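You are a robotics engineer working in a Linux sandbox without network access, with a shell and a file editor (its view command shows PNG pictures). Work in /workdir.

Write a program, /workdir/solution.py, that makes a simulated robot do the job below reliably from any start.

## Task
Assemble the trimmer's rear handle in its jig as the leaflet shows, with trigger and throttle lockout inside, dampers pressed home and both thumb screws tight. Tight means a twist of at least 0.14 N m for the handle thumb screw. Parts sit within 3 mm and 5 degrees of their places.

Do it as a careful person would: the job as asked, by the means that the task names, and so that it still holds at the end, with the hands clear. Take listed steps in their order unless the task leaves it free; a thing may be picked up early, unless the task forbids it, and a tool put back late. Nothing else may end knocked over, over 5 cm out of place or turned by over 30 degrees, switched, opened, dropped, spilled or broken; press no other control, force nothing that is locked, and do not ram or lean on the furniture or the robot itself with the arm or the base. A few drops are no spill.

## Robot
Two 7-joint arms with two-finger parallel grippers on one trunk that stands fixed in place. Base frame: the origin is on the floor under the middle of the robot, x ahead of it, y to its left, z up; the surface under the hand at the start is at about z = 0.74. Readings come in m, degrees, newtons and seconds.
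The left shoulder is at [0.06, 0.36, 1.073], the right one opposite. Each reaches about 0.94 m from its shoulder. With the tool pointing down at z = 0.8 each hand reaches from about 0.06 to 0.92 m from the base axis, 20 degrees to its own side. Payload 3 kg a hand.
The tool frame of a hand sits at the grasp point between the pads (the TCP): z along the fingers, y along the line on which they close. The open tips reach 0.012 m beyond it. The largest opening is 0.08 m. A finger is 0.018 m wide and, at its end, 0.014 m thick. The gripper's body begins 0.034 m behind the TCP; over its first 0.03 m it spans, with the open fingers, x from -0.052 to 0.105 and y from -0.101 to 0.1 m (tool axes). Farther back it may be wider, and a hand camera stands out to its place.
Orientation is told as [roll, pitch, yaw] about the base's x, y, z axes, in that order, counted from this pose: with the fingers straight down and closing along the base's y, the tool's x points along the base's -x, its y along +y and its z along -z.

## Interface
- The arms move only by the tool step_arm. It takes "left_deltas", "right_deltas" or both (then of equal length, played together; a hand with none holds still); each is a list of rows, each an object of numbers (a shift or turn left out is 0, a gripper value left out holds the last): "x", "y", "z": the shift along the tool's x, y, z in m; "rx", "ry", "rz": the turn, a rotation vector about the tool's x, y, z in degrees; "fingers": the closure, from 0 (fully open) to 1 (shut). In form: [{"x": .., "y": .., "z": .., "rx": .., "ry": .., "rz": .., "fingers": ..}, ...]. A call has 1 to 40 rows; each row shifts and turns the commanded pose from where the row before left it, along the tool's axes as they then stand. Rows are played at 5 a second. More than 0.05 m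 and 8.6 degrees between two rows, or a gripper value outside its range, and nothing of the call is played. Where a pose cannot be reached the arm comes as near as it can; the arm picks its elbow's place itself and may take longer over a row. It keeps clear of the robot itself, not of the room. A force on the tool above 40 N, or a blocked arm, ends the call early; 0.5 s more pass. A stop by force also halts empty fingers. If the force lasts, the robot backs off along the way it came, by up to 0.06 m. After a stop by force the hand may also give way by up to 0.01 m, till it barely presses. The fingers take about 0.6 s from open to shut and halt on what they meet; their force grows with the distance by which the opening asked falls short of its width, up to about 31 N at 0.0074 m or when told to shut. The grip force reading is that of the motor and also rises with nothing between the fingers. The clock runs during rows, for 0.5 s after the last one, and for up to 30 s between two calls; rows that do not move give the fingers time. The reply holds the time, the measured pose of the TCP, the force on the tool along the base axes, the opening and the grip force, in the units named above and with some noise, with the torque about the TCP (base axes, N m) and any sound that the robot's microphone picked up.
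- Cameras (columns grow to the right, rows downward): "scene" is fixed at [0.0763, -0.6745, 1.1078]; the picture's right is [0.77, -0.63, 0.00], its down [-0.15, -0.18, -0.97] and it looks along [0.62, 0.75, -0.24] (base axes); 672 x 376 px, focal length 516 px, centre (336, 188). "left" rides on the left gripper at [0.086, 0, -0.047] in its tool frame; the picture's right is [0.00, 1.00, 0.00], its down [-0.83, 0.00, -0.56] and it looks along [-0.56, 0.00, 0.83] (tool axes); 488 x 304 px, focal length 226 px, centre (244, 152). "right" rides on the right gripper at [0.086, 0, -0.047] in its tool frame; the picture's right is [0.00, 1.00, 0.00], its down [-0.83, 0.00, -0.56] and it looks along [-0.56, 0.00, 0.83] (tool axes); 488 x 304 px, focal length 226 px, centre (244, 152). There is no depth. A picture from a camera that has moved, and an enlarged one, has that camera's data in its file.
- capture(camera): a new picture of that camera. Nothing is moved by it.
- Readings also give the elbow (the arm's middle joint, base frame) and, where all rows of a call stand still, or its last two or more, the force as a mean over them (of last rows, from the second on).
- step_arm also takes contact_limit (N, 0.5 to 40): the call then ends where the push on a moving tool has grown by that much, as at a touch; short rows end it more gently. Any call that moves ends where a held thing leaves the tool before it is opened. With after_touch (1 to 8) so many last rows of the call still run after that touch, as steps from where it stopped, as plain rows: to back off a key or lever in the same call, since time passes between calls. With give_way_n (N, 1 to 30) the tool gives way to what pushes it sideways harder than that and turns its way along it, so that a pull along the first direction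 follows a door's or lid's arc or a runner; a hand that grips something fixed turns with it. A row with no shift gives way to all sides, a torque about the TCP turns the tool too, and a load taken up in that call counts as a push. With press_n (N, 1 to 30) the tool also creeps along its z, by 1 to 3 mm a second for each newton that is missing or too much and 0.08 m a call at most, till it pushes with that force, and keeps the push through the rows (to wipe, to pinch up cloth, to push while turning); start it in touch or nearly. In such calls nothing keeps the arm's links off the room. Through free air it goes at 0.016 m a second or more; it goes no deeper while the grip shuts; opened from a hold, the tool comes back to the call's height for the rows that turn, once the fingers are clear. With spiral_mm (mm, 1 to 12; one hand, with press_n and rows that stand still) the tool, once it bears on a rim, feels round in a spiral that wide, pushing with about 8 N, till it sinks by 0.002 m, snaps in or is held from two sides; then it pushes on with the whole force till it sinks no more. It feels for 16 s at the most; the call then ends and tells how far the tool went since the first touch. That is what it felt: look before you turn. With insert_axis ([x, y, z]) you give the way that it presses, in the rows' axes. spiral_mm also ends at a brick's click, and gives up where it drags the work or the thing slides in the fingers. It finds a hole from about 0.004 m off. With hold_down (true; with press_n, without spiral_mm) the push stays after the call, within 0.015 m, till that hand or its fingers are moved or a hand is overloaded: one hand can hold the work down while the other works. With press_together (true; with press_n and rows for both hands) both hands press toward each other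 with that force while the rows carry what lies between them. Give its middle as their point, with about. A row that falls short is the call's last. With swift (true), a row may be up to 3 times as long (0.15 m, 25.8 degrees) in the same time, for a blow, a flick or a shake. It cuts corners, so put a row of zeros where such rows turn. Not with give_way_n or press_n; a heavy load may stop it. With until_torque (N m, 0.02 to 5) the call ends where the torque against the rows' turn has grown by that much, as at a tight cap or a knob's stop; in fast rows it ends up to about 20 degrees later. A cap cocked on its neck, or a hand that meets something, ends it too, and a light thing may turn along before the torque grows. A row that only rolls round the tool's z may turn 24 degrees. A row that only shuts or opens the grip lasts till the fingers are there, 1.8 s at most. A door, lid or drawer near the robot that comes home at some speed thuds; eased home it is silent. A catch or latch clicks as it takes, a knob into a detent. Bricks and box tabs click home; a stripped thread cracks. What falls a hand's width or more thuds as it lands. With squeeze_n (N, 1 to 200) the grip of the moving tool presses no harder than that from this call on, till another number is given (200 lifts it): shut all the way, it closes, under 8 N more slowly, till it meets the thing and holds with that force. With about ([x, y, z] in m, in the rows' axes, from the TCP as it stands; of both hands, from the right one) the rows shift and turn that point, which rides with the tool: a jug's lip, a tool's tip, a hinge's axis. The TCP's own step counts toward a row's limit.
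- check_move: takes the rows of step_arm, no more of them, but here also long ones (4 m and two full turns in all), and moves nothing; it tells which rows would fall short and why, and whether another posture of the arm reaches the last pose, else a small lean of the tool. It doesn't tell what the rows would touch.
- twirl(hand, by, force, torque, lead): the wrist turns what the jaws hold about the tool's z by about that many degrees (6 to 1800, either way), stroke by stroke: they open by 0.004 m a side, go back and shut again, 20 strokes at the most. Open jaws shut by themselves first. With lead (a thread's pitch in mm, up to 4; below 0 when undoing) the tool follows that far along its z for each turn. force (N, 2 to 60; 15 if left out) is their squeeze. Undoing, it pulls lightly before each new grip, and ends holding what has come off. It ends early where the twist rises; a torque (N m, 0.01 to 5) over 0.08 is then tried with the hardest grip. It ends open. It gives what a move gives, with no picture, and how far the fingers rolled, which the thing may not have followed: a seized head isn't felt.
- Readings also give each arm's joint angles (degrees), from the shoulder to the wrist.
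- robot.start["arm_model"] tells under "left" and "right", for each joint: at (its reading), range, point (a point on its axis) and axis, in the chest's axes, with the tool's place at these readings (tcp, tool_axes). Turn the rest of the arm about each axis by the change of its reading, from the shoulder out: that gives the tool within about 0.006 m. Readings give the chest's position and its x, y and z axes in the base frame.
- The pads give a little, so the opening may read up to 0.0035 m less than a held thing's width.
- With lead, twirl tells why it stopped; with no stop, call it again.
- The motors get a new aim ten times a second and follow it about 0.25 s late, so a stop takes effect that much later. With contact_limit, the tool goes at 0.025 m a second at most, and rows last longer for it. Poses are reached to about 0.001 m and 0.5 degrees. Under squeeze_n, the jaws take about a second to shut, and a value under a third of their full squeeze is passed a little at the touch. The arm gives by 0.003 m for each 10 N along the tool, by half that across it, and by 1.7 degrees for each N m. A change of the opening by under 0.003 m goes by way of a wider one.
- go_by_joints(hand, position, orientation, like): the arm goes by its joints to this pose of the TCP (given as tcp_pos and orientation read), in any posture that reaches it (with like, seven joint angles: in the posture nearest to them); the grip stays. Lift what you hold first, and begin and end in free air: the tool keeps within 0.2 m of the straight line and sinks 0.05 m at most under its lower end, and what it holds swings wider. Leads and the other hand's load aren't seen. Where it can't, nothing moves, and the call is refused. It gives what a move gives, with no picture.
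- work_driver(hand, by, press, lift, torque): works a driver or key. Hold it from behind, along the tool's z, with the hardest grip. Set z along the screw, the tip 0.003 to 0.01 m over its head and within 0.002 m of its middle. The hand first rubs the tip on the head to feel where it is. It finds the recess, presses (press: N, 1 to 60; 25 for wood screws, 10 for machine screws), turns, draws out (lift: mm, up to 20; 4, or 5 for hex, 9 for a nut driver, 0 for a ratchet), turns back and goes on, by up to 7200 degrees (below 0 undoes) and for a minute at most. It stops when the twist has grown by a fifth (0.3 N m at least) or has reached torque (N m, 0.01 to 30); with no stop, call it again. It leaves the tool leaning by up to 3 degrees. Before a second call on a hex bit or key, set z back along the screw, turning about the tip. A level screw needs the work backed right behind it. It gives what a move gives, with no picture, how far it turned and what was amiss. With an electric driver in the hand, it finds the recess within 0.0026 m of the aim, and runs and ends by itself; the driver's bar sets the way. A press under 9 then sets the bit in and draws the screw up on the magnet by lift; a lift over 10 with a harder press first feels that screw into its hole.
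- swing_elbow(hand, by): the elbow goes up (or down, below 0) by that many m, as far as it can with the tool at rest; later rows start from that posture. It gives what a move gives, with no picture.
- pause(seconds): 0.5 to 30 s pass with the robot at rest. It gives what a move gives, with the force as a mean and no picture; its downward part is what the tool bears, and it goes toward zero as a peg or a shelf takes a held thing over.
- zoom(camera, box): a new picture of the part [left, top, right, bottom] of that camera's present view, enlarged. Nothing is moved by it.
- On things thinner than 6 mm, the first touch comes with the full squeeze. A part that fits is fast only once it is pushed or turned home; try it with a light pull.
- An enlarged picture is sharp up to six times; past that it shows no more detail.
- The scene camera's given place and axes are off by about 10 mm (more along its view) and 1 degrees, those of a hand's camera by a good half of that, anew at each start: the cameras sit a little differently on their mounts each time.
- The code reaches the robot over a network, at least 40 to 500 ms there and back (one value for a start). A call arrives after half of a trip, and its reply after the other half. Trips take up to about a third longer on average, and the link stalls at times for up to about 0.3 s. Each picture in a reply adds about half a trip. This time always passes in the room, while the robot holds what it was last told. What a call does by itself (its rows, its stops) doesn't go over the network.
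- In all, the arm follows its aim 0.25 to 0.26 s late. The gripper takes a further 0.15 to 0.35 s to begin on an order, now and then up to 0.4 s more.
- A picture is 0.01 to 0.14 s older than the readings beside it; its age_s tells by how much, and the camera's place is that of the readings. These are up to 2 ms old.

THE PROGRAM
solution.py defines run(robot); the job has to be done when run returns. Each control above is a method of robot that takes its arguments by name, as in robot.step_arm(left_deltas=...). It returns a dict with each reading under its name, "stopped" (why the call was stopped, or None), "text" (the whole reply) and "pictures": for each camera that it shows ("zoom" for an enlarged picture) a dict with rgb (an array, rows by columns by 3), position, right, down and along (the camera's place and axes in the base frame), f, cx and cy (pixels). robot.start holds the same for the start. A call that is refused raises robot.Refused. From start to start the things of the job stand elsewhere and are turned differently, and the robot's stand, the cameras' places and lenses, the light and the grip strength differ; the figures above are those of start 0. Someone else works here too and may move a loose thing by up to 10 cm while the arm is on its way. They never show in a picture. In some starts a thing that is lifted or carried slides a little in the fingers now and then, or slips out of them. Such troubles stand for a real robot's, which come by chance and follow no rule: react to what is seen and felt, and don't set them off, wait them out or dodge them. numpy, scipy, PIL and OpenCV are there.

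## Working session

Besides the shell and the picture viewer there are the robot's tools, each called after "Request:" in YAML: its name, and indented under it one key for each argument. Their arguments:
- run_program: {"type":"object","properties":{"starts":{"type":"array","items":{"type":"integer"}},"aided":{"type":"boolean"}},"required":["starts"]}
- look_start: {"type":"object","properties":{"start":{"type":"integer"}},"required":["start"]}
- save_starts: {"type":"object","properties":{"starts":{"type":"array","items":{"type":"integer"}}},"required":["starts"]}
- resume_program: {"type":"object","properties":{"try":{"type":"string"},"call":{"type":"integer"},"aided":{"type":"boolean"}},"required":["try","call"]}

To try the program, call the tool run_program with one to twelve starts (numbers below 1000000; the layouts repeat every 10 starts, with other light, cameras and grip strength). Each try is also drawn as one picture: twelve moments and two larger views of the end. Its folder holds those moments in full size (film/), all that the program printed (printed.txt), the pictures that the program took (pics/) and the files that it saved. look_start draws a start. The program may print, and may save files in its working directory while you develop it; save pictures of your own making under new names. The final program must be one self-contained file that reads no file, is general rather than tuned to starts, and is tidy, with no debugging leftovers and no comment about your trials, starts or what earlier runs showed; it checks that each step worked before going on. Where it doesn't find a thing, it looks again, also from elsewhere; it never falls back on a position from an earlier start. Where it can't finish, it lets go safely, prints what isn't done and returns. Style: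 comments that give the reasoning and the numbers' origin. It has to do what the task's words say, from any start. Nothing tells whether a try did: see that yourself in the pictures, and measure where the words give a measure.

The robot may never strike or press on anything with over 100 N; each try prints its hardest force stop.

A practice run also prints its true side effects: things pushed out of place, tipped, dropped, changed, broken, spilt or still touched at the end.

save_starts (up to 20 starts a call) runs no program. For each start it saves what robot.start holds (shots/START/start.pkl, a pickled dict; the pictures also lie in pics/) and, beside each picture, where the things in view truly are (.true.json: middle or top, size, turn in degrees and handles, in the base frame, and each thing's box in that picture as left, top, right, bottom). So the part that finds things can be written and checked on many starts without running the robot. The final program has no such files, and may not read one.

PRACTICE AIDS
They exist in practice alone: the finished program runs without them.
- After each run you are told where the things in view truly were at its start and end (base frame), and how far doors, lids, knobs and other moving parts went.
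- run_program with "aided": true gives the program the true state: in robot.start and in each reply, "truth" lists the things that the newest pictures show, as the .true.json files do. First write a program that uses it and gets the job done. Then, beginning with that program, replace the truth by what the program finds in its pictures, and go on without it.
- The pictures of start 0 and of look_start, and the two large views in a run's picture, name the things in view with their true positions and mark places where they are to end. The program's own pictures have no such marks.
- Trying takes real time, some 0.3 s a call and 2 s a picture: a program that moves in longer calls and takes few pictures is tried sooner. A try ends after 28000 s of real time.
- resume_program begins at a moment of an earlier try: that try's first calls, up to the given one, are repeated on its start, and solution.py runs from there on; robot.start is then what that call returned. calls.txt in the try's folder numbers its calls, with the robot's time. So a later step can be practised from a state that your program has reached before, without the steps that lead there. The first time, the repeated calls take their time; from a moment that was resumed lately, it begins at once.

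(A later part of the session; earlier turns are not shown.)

View /workdir/pics/scenes.png

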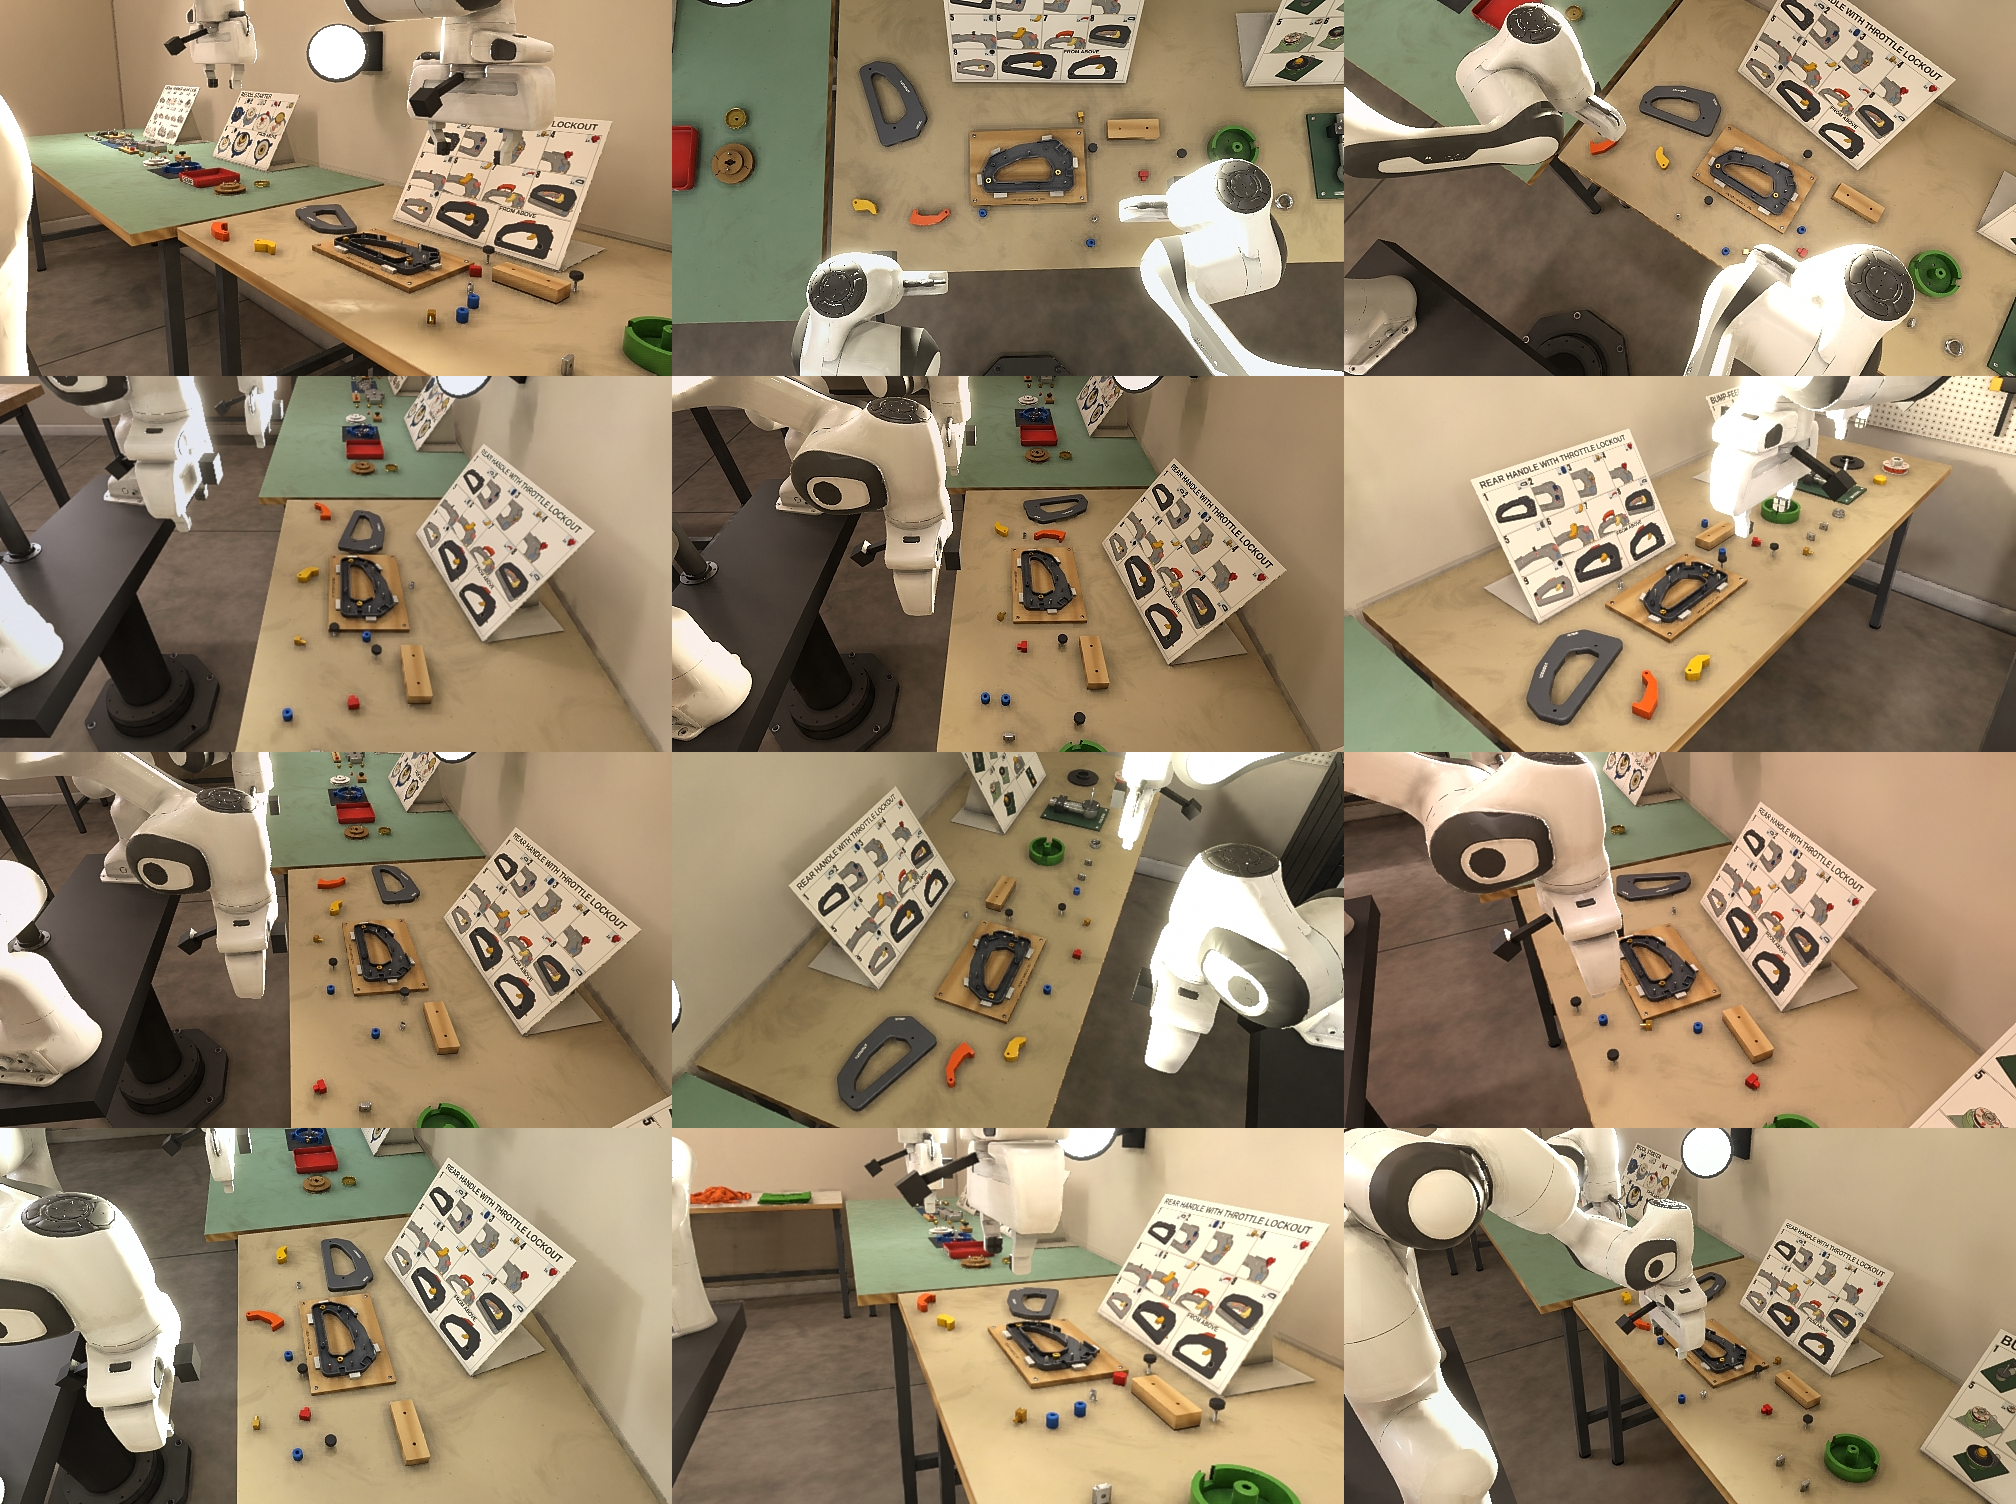

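```bash
cd /workdir; mkdir -p dev; cat > dev/base.py <<'E'
import numpy as np, pickle, json
from scipy.spatial.transform import Rotation as Rot
from PIL import Image
R0=np.diag([-1.,1.,-1.])
def rot(o): return Rot.from_euler('xyz',o,degrees=True).as_matrix()@R0
def ori(R): return Rot.from_matrix(R@R0).as_euler('xyz',degrees=True)
class Rob:
    def __init__(s,robot):
        s.r=robot; s.last=robot.start; s.n=0
    def pose(s,h): return np.array(s.last[h+'_tcp_pos'],float), rot(s.last[h+'_orientation'])
    def rows(s,p0,Ra,p1,Rb,step=0.045,ang=8.0):
        rv=Rot.from_matrix(Ra.T@Rb).as_rotvec(degrees=True)
        n=max(1,int(np.ceil(np.linalg.norm(p1-p0)/step)),int(np.ceil(np.linalg.norm(rv)/ang)))
        out=[];R=Ra
        for i in range(n):
            d=R.T@(p1-p0)/n
            out.append(dict(x=d[0],y=d[1],z=d[2],rx=rv[0]/n,ry=rv[1]/n,rz=rv[2]/n))
            R=R@Rot.from_rotvec(rv/n,degrees=True).as_matrix()
        return [{k:float(v) for k,v in r.items()} for r in out]
    def step(s,h,rows,**kw):
        s.last=s.r.step_arm(**{h+'_deltas':rows},**kw)
        if s.last['stopped']: print('STOPPED',s.last['stopped'])
        return s.last
    def move(s,h,p,o,step=0.045,fingers=None,**kw):
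        p0,Ra=s.pose(h)
        rows=s.rows(p0,Ra,np.array(p,float),rot(o),step)
        if fingers is not None: rows[0]['fingers']=fingers
        for i in range(0,len(rows),40): s.step(h,rows[i:i+40],**kw)
        print('move',h,np.round(p,4),o,'->',s.last[h+'_tcp_pos'],s.last[h+'_orientation'],s.last[h+'_ft_force'],s.last['time_s'])
        return s.last
    def save(s,name,pic):
        Image.fromarray(pic['rgb']).save(name+'.png')
        json.dump({k:(np.asarray(v).tolist()) for k,v in pic.items() if k!='rgb'},open(name+'.json','w'))
    def cap(s,cam,name=None):
        r=s.r.capture(camera=cam); p=r['pictures'][cam]
        if name: s.save(name,p)
        return p
    def zoom(s,cam,box,name=None):
        r=s.r.zoom(camera=cam,box=[int(b) for b in box]); p=r['pictures']['zoom']
        if name: s.save(name,p)
        return p
E
cat dev/base.py > solution.py; cat >> solution.py <<'E'
def run(robot):
    b=Rob(robot)
    print(robot.start.keys())
    b.move('left',[0.5,0.35,1.05],[0,0,0])
    r=b.move('right',[0.80,0.0,1.02],[0,-25,0])
    print(r['text']); print(r.keys(), r['pictures'].keys())
    p=b.cap('right','leaf')
    for i in range(3):
        for j in range(3):
            z=b.zoom('right',[84+j*100,10+i*90,84+j*100+130,10+i*90+110],f'leaf_{i}{j}')
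    print({k:(v if k!='rgb' else v.shape) for k,v in z.items()})
    print(robot.zoom(camera='right',box=[0,0,488,304])['text'])
E
```

```text
(no output)
```

Request:
run_program:
  starts: [0]
  aided: true

```text
start 0: the program ran to its end; ended at 8 s after 13 calls; force stops 0; side effects: none; picture: runs/003_start0/film.png
truly, at the start (base frame, m): upper handle shell middle [0.823, 0.277, 0.747], turned 61.0 degrees; throttle trigger middle [0.604, 0.191, 0.749], turned 40.0 degrees; throttle lockout lever middle [0.582, 0.339, 0.749], turned 49.0 degrees; return spring middle [0.758, -0.198, 0.749], turned 31.0 degrees; stop switch middle [0.83, -0.155, 0.749], turned -46.0 degrees; throttle cable guide middle [0.629, -0.225, 0.749], turned -140.0 degrees; vibration damper middle [0.671, -0.248, 0.749], turned 23.0 degrees; vibration damper middle [0.722, -0.23, 0.749], turned 90.0 degrees; handle thumb screw middle [0.899, -0.304, 0.757], turned -135.0 degrees; handle thumb screw middle [0.893, -0.139, 0.757], turned 56.0 degrees; line eyelet middle [0.665, -0.41, 0.75], turned -90.0 degrees; screw block middle [0.85, -0.25, 0.753], turned -90.0 degrees; line eyelet middle [0.665, -0.485, 0.75], turned -84.0 degrees; line head housing middle [0.795, -0.48, 0.761], turned -80.0 degrees; lower handle shell middle [0.769, 0.001, 0.763], turned -90.0 degrees; feed spring middle [0.67, -0.59, 0.747], turned -90.0 degrees
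truly, at the end (base frame, m): upper handle shell middle [0.823, 0.277, 0.747], turned 61.0 degrees; throttle trigger middle [0.604, 0.191, 0.749], turned 40.0 degrees; throttle lockout lever middle [0.582, 0.339, 0.749], turned 49.0 degrees; return spring middle [0.758, -0.198, 0.749], turned 31.0 degrees; stop switch middle [0.83, -0.155, 0.749], turned -46.0 degrees; throttle cable guide middle [0.629, -0.225, 0.749], turned -140.0 degrees; vibration damper middle [0.671, -0.248, 0.749], turned 23.0 degrees; vibration damper middle [0.722, -0.23, 0.749], turned 90.0 degrees; handle thumb screw middle [0.899, -0.304, 0.757], turned -135.0 degrees; handle thumb screw middle [0.893, -0.139, 0.757], turned 56.0 degrees; lower handle shell middle [0.769, 0.001, 0.763], turned -90.0 degrees; leaflet middle [1.048, -0.037, 0.873], turned -90.0 degrees; screw block middle [0.85, -0.25, 0.753], turned -90.0 degrees
dict_keys(['stopped', 'text', 'time_s', 'left_tcp_pos', 'left_orientation', 'left_ft_force', 'left_ft_torque', 'left_opening', 'left_grasp_force', 'left_joint angles', 'left_elbow', 'right_tcp_pos', 'right_orientation', 'right_ft_force', 'right_ft_torque', 'right_opening', 'right_grasp_force', 'right_joint angles', 'right_elbow', 'chest position', 'chest axes', 'truth', 'pictures', 'arm_model'])
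move left [0.5  0.35 1.05] [0, 0, 0] -> [0.499, 0.3498, 1.0511] [0.0, 0.0, 0.0] [0.4, 0.8, -1.1] 2.0
move right [0.8  0.   1.02] [0, -25, 0] -> [0.8009, -0.0012, 1.0198] [0.2, -25.1, -0.1] [-0.4, 0.7, 0.7] 4.9
time_s: 4.9
left_tcp_pos: [0.4994, 0.3493, 1.0509]
left_orientation: [0.0, 0.0, -0.1]
left_ft_force: [0.1, 0.1, 0.2]
left_ft_torque: [-0.02, 0.0, 0.0]
left_opening: 0.08
left_grasp_force: 0.1
left_joint angles: [2.0, -17.2, -0.6, 140.5, -0.2, 56.8, 1.5]
left_elbow: [0.047, 0.3601, 1.399]
right_tcp_pos: [0.8009, -0.0012, 1.0198]
right_orientation: [0.2, -25.1, -0.1]
right_ft_force: [-0.4, 0.7, 0.7]
right_ft_torque: [0.03, 0.02, 0.02]
right_opening: 0.0797
right_grasp_force: 0.0
right_joint angles: [25.8, 43.5, 2.6, 68.7, -17.8, 46.5, 37.2]
right_elbow: [0.3078, -0.2361, 1.245]
right joints allow a turn about the tool's z of: [100.0, -260.0]
chest position: [0.0001, 0.0, 1.0732]
chest axes: [[1.0, 0.0, 0.0], [0.0, 1.0, 0.0], [0.0, 0.0, 1.0]]
dict_keys(['stopped', 'text', 'time_s', 'left_tcp_pos', 'left_orientation', 'left_ft_force', 'left_ft_torque', 'left_opening', 'left_grasp_force', 'left_joint angles', 'left_elbow', 'right_tcp_pos', 'right_orientation', 'right_ft_force', 'right_ft_torque', 'right_opening', 'right_grasp_force', 'right_joint angles', 'right_elbow', "right joints allow a turn about the tool's z of", 'chest position', 'chest axes', 'truth', 'pictures']) dict_keys([])
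{'position': array([ 0.7043, -0.0024,  1.028 ]), 'right': array([-1.e-04,  1.e+00,  2.e-03]), 'down': array([ 0.5097, -0.0016,  0.8604]), 'along': array([ 0.8604,  0.0011, -0.5097]), 'f': 625.5, 'cx': -46.2, 'cy': -105.0, 'age_s': 0.043, 'rgb': (304, 488, 3)}
1.00 times; it has an f, cx and cy of its own
```

```bash
cd /workdir; ls -R runs/003_start0 | head -80; cat runs/003_start0/calls.txt
```

```text
runs/003_start0:
calls.txt
film
film.png
leaf.json
leaf.png
leaf_00.json
leaf_00.png
leaf_01.json
leaf_01.png
leaf_02.json
leaf_02.png
leaf_10.json
leaf_10.png
leaf_11.json
leaf_11.png
leaf_12.json
leaf_12.png
leaf_20.json
leaf_20.png
leaf_21.json
leaf_21.png
leaf_22.json
leaf_22.png
pics
printed.txt
solution.py

runs/003_start0/film:
00_0s.png
01_0s.png
02_0s.png
03_5s.png
04_5s.png
05_5s.png
06_5s.png
07_5s.png
08_5s.png
09_8s.png
10_8s.png
11_8s.png

runs/003_start0/pics:
000_left.json
000_left.png
000_right.json
000_right.png
000_scene.json
000_scene.png
003_right.json
003_right.png
004_zoom.json
004_zoom.png
006_zoom.json
006_zoom.png
007_zoom.json
007_zoom.png
008_zoom.json
008_zoom.png
009_zoom.json
009_zoom.png
010_zoom.json
010_zoom.png
011_zoom.json
011_zoom.png
012_zoom.json
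012_zoom.png
013_zoom.json
013_zoom.png
014_zoom.json
014_zoom.png
1 2.0 s step_arm
2 4.9 s step_arm
3 5.0 s capture
4 5.2 s zoom
5 5.5 s zoom
6 5.9 s zoom
7 6.2 s zoom
8 6.4 s zoom
9 6.7 s zoom
10 7.0 s zoom
11 7.3 s zoom
12 7.6 s zoom
13 7.9 s zoom
```

View /workdir/runs/003_start0/film.png

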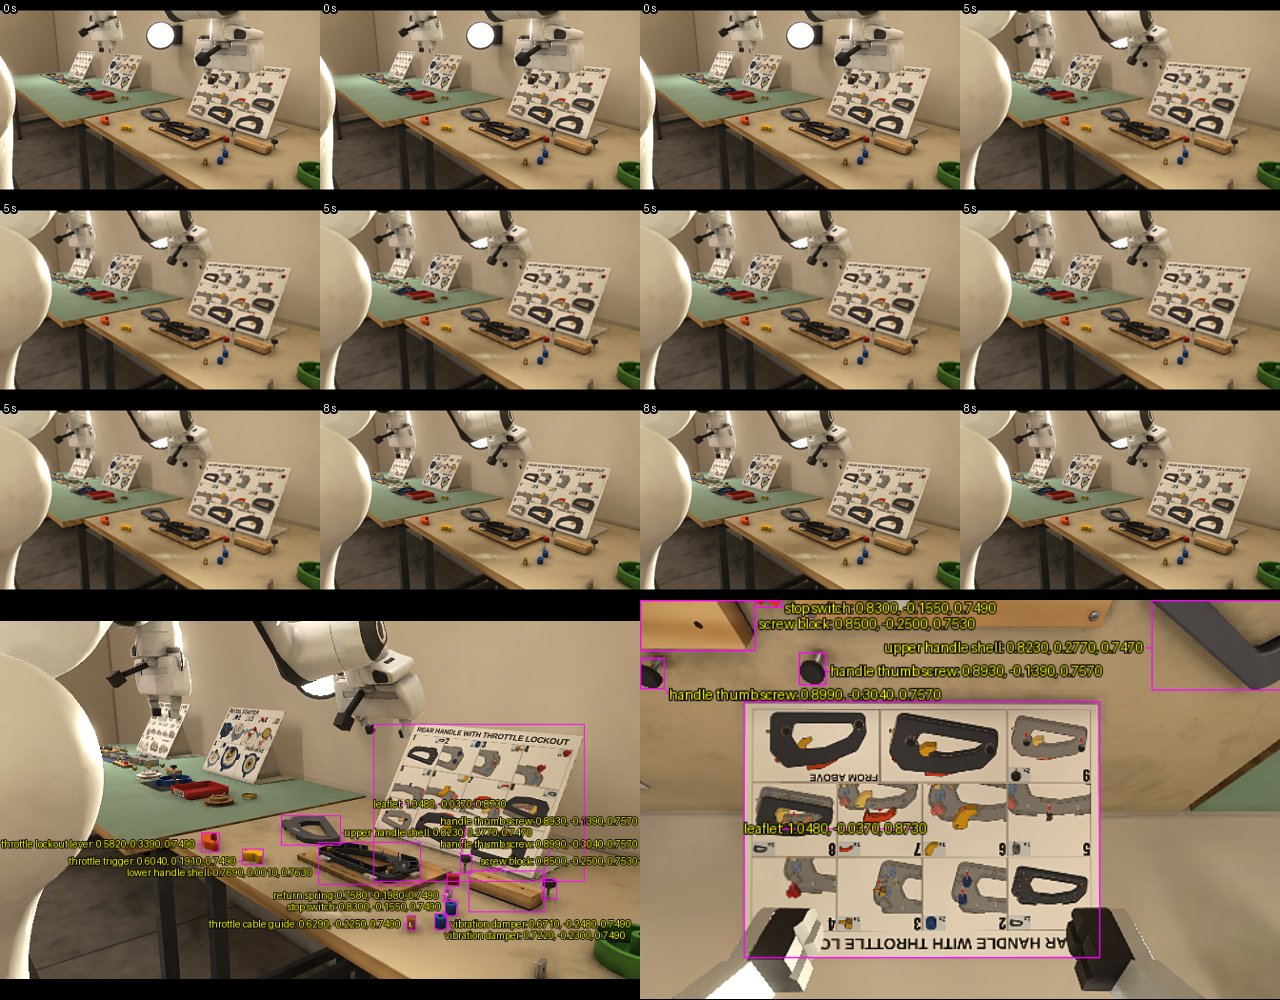

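```bash
cd /workdir; cat dev/base.py > solution.py; cat >> solution.py <<'E'
def run(robot):
    b=Rob(robot)
    b.move('left',[0.5,0.35,1.05],[0,0,0])
    r=b.move('right',[0.83,-0.035,1.04],[0,-29,0])
    p=b.cap('right','leaf')
    # mosaic at 5x
    Z=4
    W=Image.new('RGB',(488*Z,304*Z))
    for i in range(Z):
        for j in range(Z):
            z=b.zoom('right',[j*122,i*76,j*122+122,i*76+76])
            W.paste(Image.fromarray(z['rgb']),(j*488,i*304))
    W.rotate(180).save('leafbig.png')
E
```

```text
(no output)
```

Request:
run_program:
  starts: [0]
  aided: true

```text
start 0: the program ran to its end; ended at 6 s after 19 calls; force stops 0; side effects: none; picture: runs/004_start0/film.png
truly, at the start (base frame, m): upper handle shell middle [0.823, 0.277, 0.747], turned 61.0 degrees; throttle trigger middle [0.604, 0.191, 0.749], turned 40.0 degrees; throttle lockout lever middle [0.582, 0.339, 0.749], turned 49.0 degrees; return spring middle [0.758, -0.198, 0.749], turned 31.0 degrees; stop switch middle [0.83, -0.155, 0.749], turned -46.0 degrees; throttle cable guide middle [0.629, -0.225, 0.749], turned -140.0 degrees; vibration damper middle [0.671, -0.248, 0.749], turned 23.0 degrees; vibration damper middle [0.722, -0.23, 0.749], turned 90.0 degrees; handle thumb screw middle [0.899, -0.304, 0.757], turned -135.0 degrees; handle thumb screw middle [0.893, -0.139, 0.757], turned 56.0 degrees; line eyelet middle [0.665, -0.41, 0.75], turned -90.0 degrees; screw block middle [0.85, -0.25, 0.753], turned -90.0 degrees; line eyelet middle [0.665, -0.485, 0.75], turned -84.0 degrees; line head housing middle [0.795, -0.48, 0.761], turned -80.0 degrees; lower handle shell middle [0.769, 0.001, 0.763], turned -90.0 degrees; feed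 spring middle [0.67, -0.59, 0.747], turned -90.0 degrees
truly, at the end (base frame, m): upper handle shell middle [0.823, 0.277, 0.747], turned 61.0 degrees; throttle trigger middle [0.604, 0.191, 0.749], turned 40.0 degrees; throttle lockout lever middle [0.582, 0.339, 0.749], turned 49.0 degrees; return spring middle [0.758, -0.198, 0.749], turned 31.0 degrees; stop switch middle [0.83, -0.155, 0.749], turned -46.0 degrees; throttle cable guide middle [0.629, -0.225, 0.749], turned -140.0 degrees; vibration damper middle [0.671, -0.248, 0.749], turned 23.0 degrees; vibration damper middle [0.722, -0.23, 0.749], turned 90.0 degrees; handle thumb screw middle [0.899, -0.304, 0.757], turned -135.0 degrees; handle thumb screw middle [0.893, -0.139, 0.757], turned 56.0 degrees; lower handle shell middle [0.769, 0.001, 0.763], turned -90.0 degrees; leaflet middle [1.048, -0.037, 0.873], turned -90.0 degrees; screw block middle [0.85, -0.25, 0.753], turned -90.0 degrees
move left [0.5  0.35 1.05] [0, 0, 0] -> [0.4986, 0.35, 1.0509] [-0.2, -0.1, -0.1] [0.0, -0.5, 0.9] 1.2
move right [ 0.83  -0.035  1.04 ] [0, -29, 0] -> [0.8306, -0.0349, 1.0408] [0.0, -28.8, -0.3] [0.0, -0.5, -0.1] 3.2
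```

View /workdir/runs/004_start0/leafbig.png

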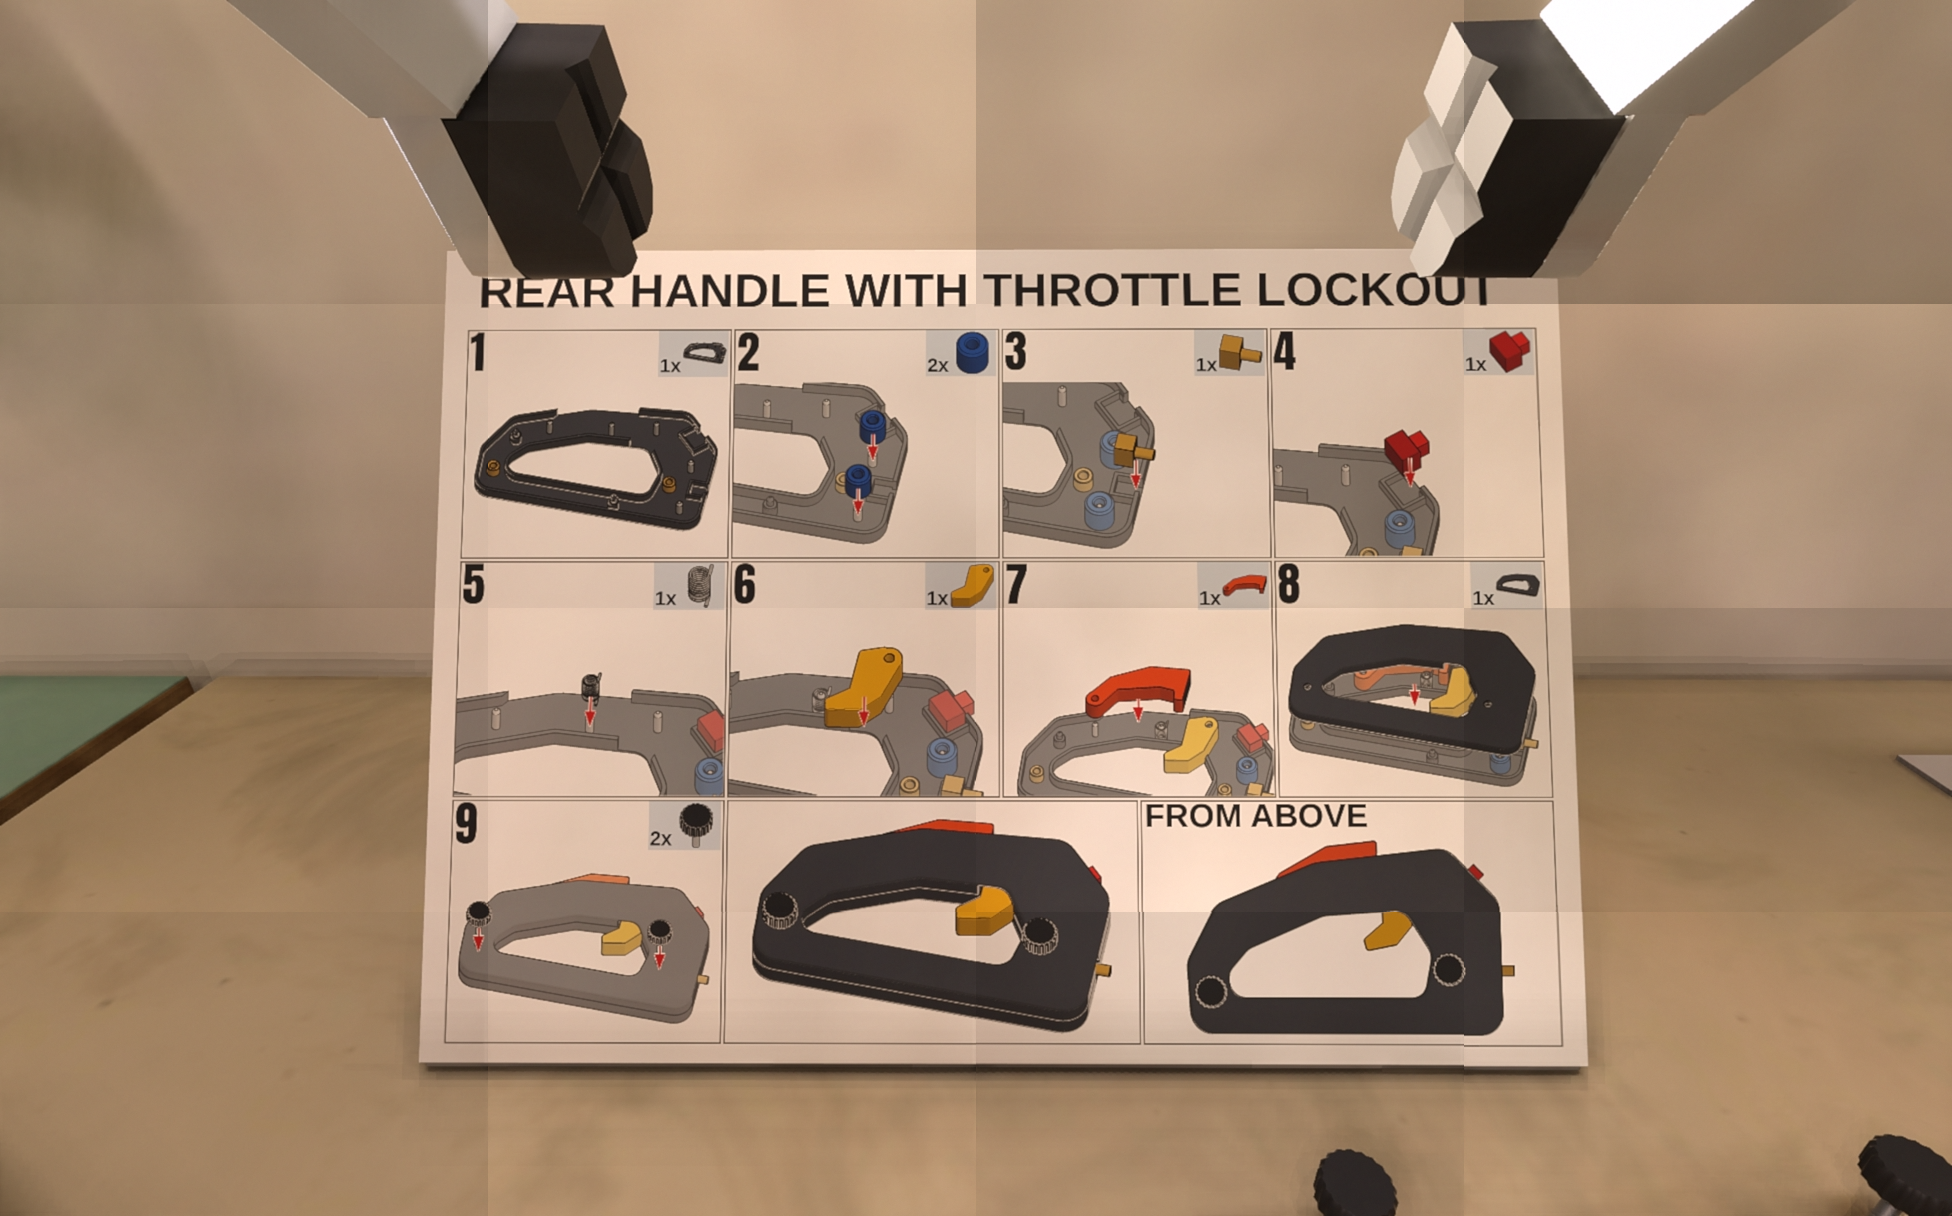

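```bash
cd /workdir; cat >> dev/base.py <<'E'
    def mosaic(s,cam,name,box,Z,rot180=True):
        l,t,r,bt=box; w=488//Z; h=304//Z
        nx=int(np.ceil((r-l)/w)); ny=int(np.ceil((bt-t)/h))
        W=Image.new('RGB',(488*nx,304*ny))
        for i in range(ny):
            for j in range(nx):
                z=s.zoom(cam,[l+j*w,t+i*h,l+j*w+w,t+i*h+h])
                if i==0 and j==0: z0=z
                W.paste(Image.fromarray(z['rgb']),(j*488,i*304))
        json.dump({k:(np.asarray(v).tolist()) for k,v in z0.items() if k!='rgb'},open(name+'.json','w'))
        W.save(name+'.png')
        if rot180: W.rotate(180).save(name+'_r.png')
E
cat dev/base.py > solution.py; cat >> solution.py <<'E'
def run(robot):
    b=Rob(robot)
    b.move('left',[0.5,0.35,1.05],[0,0,0])
    r=b.move('right',[0.77,0.0,0.95],[0,0,0])
    r=b.move('right',[0.81,0.0,0.85],[0,34.3,0])
    p=b.cap('right','top')
    b.mosaic('right','topbig',[0,0,488,228],4)
    r=b.move('right',[0.76,-0.05,0.82],[0,0,0])
    b.mosaic('right','obl',[0,0,488,304],4)
E
```

```text
(no output)
```

Request:
run_program:
  starts: [0]
  aided: true

```text
start 0: the program ran to its end; ended at 15 s after 33 calls; force stops 0; side effects: none; picture: runs/005_start0/film.png
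truly, at the start (base frame, m): upper handle shell middle [0.823, 0.277, 0.747], turned 61.0 degrees; throttle trigger middle [0.604, 0.191, 0.749], turned 40.0 degrees; throttle lockout lever middle [0.582, 0.339, 0.749], turned 49.0 degrees; return spring middle [0.758, -0.198, 0.749], turned 31.0 degrees; stop switch middle [0.83, -0.155, 0.749], turned -46.0 degrees; throttle cable guide middle [0.629, -0.225, 0.749], turned -140.0 degrees; vibration damper middle [0.671, -0.248, 0.749], turned 23.0 degrees; vibration damper middle [0.722, -0.23, 0.749], turned 90.0 degrees; handle thumb screw middle [0.899, -0.304, 0.757], turned -135.0 degrees; handle thumb screw middle [0.893, -0.139, 0.757], turned 56.0 degrees; line eyelet middle [0.665, -0.41, 0.75], turned -90.0 degrees; screw block middle [0.85, -0.25, 0.753], turned -90.0 degrees; line eyelet middle [0.665, -0.485, 0.75], turned -84.0 degrees; line head housing middle [0.795, -0.48, 0.761], turned -80.0 degrees; lower handle shell middle [0.769, 0.001, 0.763], turned -90.0 degrees; feed spring middle [0.67, -0.59, 0.747], turned -90.0 degrees
truly, at the end (base frame, m): upper handle shell middle [0.823, 0.277, 0.747], turned 61.0 degrees; throttle trigger middle [0.604, 0.191, 0.749], turned 40.0 degrees; throttle lockout lever middle [0.582, 0.339, 0.749], turned 49.0 degrees; return spring middle [0.758, -0.198, 0.749], turned 31.0 degrees; stop switch middle [0.83, -0.155, 0.749], turned -46.0 degrees; throttle cable guide middle [0.629, -0.225, 0.749], turned -140.0 degrees; vibration damper middle [0.671, -0.248, 0.749], turned 23.0 degrees; vibration damper middle [0.722, -0.23, 0.749], turned 90.0 degrees; handle thumb screw middle [0.899, -0.304, 0.757], turned -135.0 degrees; handle thumb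 screw middle [0.893, -0.139, 0.757], turned 56.0 degrees; lower handle shell middle [0.769, 0.001, 0.763], turned -90.0 degrees; screw block middle [0.85, -0.25, 0.753], turned -90.0 degrees; leaflet middle [1.048, -0.037, 0.873], turned -90.0 degrees; line eyelet middle [0.665, -0.41, 0.75], turned -90.0 degrees; line head housing middle [0.795, -0.48, 0.761], turned -80.0 degrees
move left [0.5  0.35 1.05] [0, 0, 0] -> [0.499, 0.3498, 1.0511] [0.0, 0.0, 0.0] [0.4, 0.8, -1.1] 2.0
move right [0.77 0.   0.95] [0, 0, 0] -> [0.7702, -0.0001, 0.9505] [-0.1, 0.0, -0.1] [0.7, 0.5, 0.7] 4.1
move right [0.81 0.   0.85] [0, 34.3, 0] -> [0.7717, -0.0004, 0.9442] [0.2, 1.7, 0.0] [-0.3, -0.2, -0.3] 5.1
move right [ 0.76 -0.05  0.82] [0, 0, 0] -> [0.7603, -0.0497, 0.821] [-0.1, 0.0, 0.1] [0.3, 0.2, -0.1] 12.6
```

View /workdir/runs/005_start0/obl_r.png

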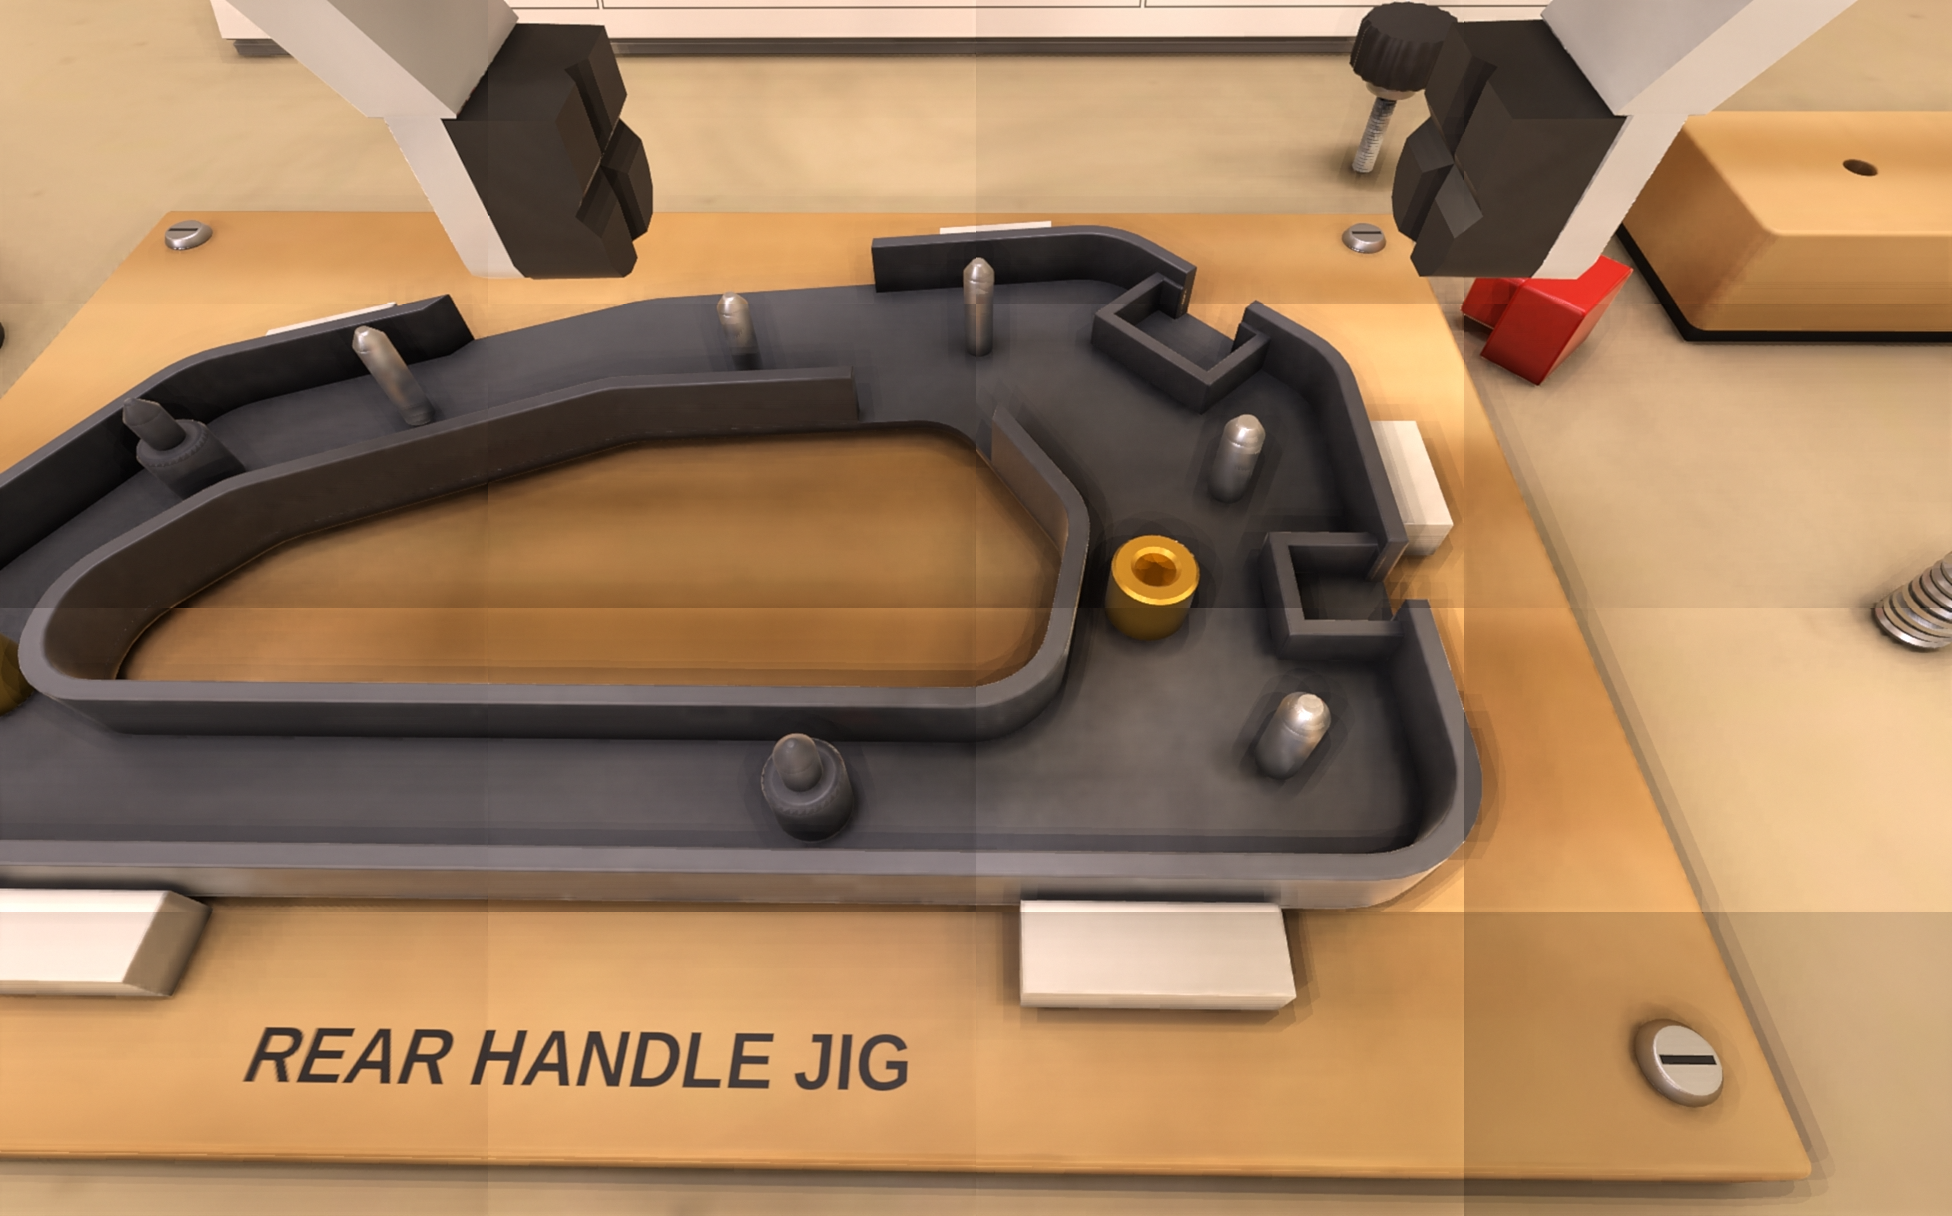

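```bash
cd /workdir; cat >> dev/base.py <<'E'
    def view(s,h,name,box,Z):
        s.r.pause(seconds=0.5)
        s.last=s.r.pause(seconds=0.5)
        s.mosaic(h,name,box,Z,False)
        d=json.load(open(name+'.json'))
        d['tcp']=s.last[h+'_tcp_pos']; d['ori']=s.last[h+'_orientation']; d['joints']=s.last[h+'_joint angles']
        json.dump(d,open(name+'.json','w'))
E
cat dev/base.py > solution.py; cat >> solution.py <<'E'
def run(robot):
    b=Rob(robot)
    for t in robot.start['truth']['things'] if isinstance(robot.start['truth'],dict) else robot.start['truth']: print(t)
    b.move('left',[0.45,0.40,1.05],[0,0,0])
    J=np.array([0.769,-0.199,0.76])
    b.move('right',[0.7,-0.2,0.95],[0,0,0])
    r=robot.check_move(right_deltas=[dict(x=-0.05),dict(x=-0.05),dict(x=-0.05)])
    print(r['text'],r.keys())
    k=0
    for yaw,pitch,dist in [(0,0,0.19),(0,34,0.17),(-80,0,0.2),(-45,20,0.2),(45,0,0.2),(90,0,0.2),(135,10,0.2),(180,0,0.2),(180,20,0.2),(90,20,0.2),(0,-15,0.25)]:
        R=Rot.from_euler('z',yaw,degrees=True).as_matrix()@rot([0,pitch,0])
        al=R@np.array([-0.56,0,0.83]); dn=R@np.array([-0.83,0,-0.56])
        v=al-0.1*dn; v/=np.linalg.norm(v)
        p=J-v*dist-R@np.array([0.086,0,-0.047])
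        b.move('right',p,list(ori(R)))
        b.view('right',f'v{k}',[0,0,486,303],3); k+=1
        print(b.last['right_joint angles'])
E
```

```text
(no output)
```

Request:
run_program:
  starts: [7]
  aided: true

```text
start 7: the program ran to its end; ended at 90 s after 135 calls; force stops 0; side effects: none; picture: runs/006_start7/film.png
truly, at the start (base frame, m): upper handle shell middle [0.888, 0.109, 0.747], turned -110.0 degrees; throttle trigger middle [0.641, -0.01, 0.749], turned 13.0 degrees; throttle lockout lever middle [0.734, 0.067, 0.749], turned -114.0 degrees; stop switch middle [0.594, -0.318, 0.749], turned -180.0 degrees; throttle cable guide middle [0.604, -0.43, 0.749], turned 66.0 degrees; vibration damper middle [0.661, -0.544, 0.749], turned -75.0 degrees; vibration damper middle [0.628, -0.183, 0.749], turned -154.0 degrees; handle thumb screw middle [0.796, -0.37, 0.757], turned -125.0 degrees; handle thumb screw middle [0.675, -0.445, 0.757], turned 97.0 degrees; lower handle shell middle [0.769, -0.199, 0.763], turned -90.0 degrees; line eyelet middle [0.665, -0.61, 0.75], turned -90.0 degrees
truly, at the end (base frame, m): upper handle shell middle [0.888, 0.109, 0.747], turned -110.0 degrees; throttle trigger middle [0.641, -0.01, 0.749], turned 13.0 degrees; throttle lockout lever middle [0.734, 0.067, 0.749], turned -114.0 degrees; return spring middle [0.904, -0.338, 0.749], turned -150.0 degrees; stop switch middle [0.594, -0.318, 0.749], turned -180.0 degrees; throttle cable guide middle [0.604, -0.43, 0.749], turned 66.0 degrees; vibration damper middle [0.661, -0.544, 0.749], turned -75.0 degrees; vibration damper middle [0.628, -0.183, 0.749], turned -154.0 degrees; handle thumb screw middle [0.796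, -0.37, 0.757], turned -125.0 degrees; handle thumb screw middle [0.675, -0.445, 0.757], turned 97.0 degrees; lower handle shell middle [0.769, -0.199, 0.763], turned -90.0 degrees; screw block middle [0.85, -0.45, 0.753], turned -90.0 degrees; leaflet middle [1.086, -0.246, 0.873], turned -89.0 degrees
0.8, -0.1, 0.3] 5.1
every row is in reach dict_keys(['stopped', 'text', 'every row is in reach', 'truth', 'pictures'])
move right [ 0.7649 -0.199   0.8803] [np.float64(0.0), np.float64(0.0), np.float64(0.0)] -> [0.7656, -0.1992, 0.8803] [0.0, 0.1, 0.0] [0.7, -0.2, -0.8] 6.7
[9.2, 43.4, 4.7, 82.8, -4.0, 54.0, 15.0]
move right [ 0.8309 -0.199   0.8421] [np.float64(0.0), np.float64(34.0), np.float64(0.0)] -> [0.794, -0.1993, 0.8631] [0.0, 15.2, 0.0] [-1.0, -0.5, -0.7] 14.1
[9.9, 73.6, 5.6, 28.2, -2.2, 93.1, 12.3]
move right [ 0.7675 -0.1903  0.8891] [np.float64(0.0), np.float64(0.0), np.float64(-80.0)] -> [0.7687, -0.1906, 0.8904] [0.1, 0.4, -80.2] [-1.0, -0.2, -0.5] 22.6
[20.4, 43.8, -9.3, 81.0, 8.2, 55.8, 89.0]
move right [ 0.7944 -0.2244  0.8843] [np.float64(-3.1805546814635168e-15), np.float64(20.000000000000004), np.float64(-45.0)] -> [0.7941, -0.2234, 0.8834] [-0.3, 20.0, -44.9] [0.1, 1.3, 0.3] 30.2
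[5.0, 60.6, 3.1, 50.0, 12.8, 82.4, 48.8]
move right [ 0.7628 -0.2052  0.8891] [np.float64(0.0), np.float64(0.0), np.float64(45.00000000000001)] -> [0.7626, -0.2062, 0.8901] [-0.2, -0.2, 45.2] [0.4, 0.7, -0.2] 38.9
[3.3, 42.0, 11.5, 84.4, -9.5, 54.2, -27.6]
move right [ 0.769  -0.2078  0.8891] [np.float64(0.0), np.float64(0.0), np.float64(89.99999999999999)] -> [0.7698, -0.2081, 0.888] [0.1, 0.3, 90.3] [-0.3, -0.1, -0.3] 46.5
[-2.2, 44.9, 19.0, 81.3, -16.3, 56.6, -69.4]
move right [ 0.7593 -0.1893  0.8887] [np.float64(0.0), np.float64(10.000000000000002), np.float64(135.0)] -> [0.7587, -0.1897, 0.8893] [-0.1, 9.9, 135.3] [-0.5, -1.0, -0.2] 54.0
[-2.8, 41.8, 22.3, 88.8, -30.6, 50.3, -102.1]
move right [ 0.7778 -0.199   0.8891] [np.float64(0.0), np.float64(0.0), np.float64(180.0)] -> [0.7772, -0.1988, 0.8883] [-0.2, -0.3, -179.8] [-0.3, 0.1, 0.1] 61.6
[-11.0, 50.6, 33.3, 77.1, -28.8, 61.0, -153.2]
move right [ 0.7331 -0.199   0.8843] [np.float64(0.0), np.float64(20.000000000000004), np.float64(180.0)] -> [0.7334, -0.1986, 0.8851] [0.0, 20.4, -179.9] [1.0, 0.2, -0.1] 68.4
[-12.6, 35.8, 27.2, 106.7, -43.7, 26.5, -135.7]
move right [ 0.769  -0.1631  0.8843] [np.float64(0.0), np.float64(20.000000000000004), np.float64(89.99999999999999)] -> [0.769, -0.1636, 0.8852] [-0.2, 20.3, 89.6] [-0.5, -0.3, -0.2] 77.2
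[13.7, 51.0, 9.6, 68.4, -28.3, 70.7, -57.9]
move right [ 0.6928 -0.199   0.9188] [np.float64(0.0), np.float64(-14.999999999999996), np.float64(0.0)] -> [0.6926, -0.1992, 0.9181] [0.6, -15.2, -0.2] [-0.9, 0.9, 0.3] 85.7
[11.6, 23.2, 2.8, 115.5, -9.5, 26.8, 22.1]
```

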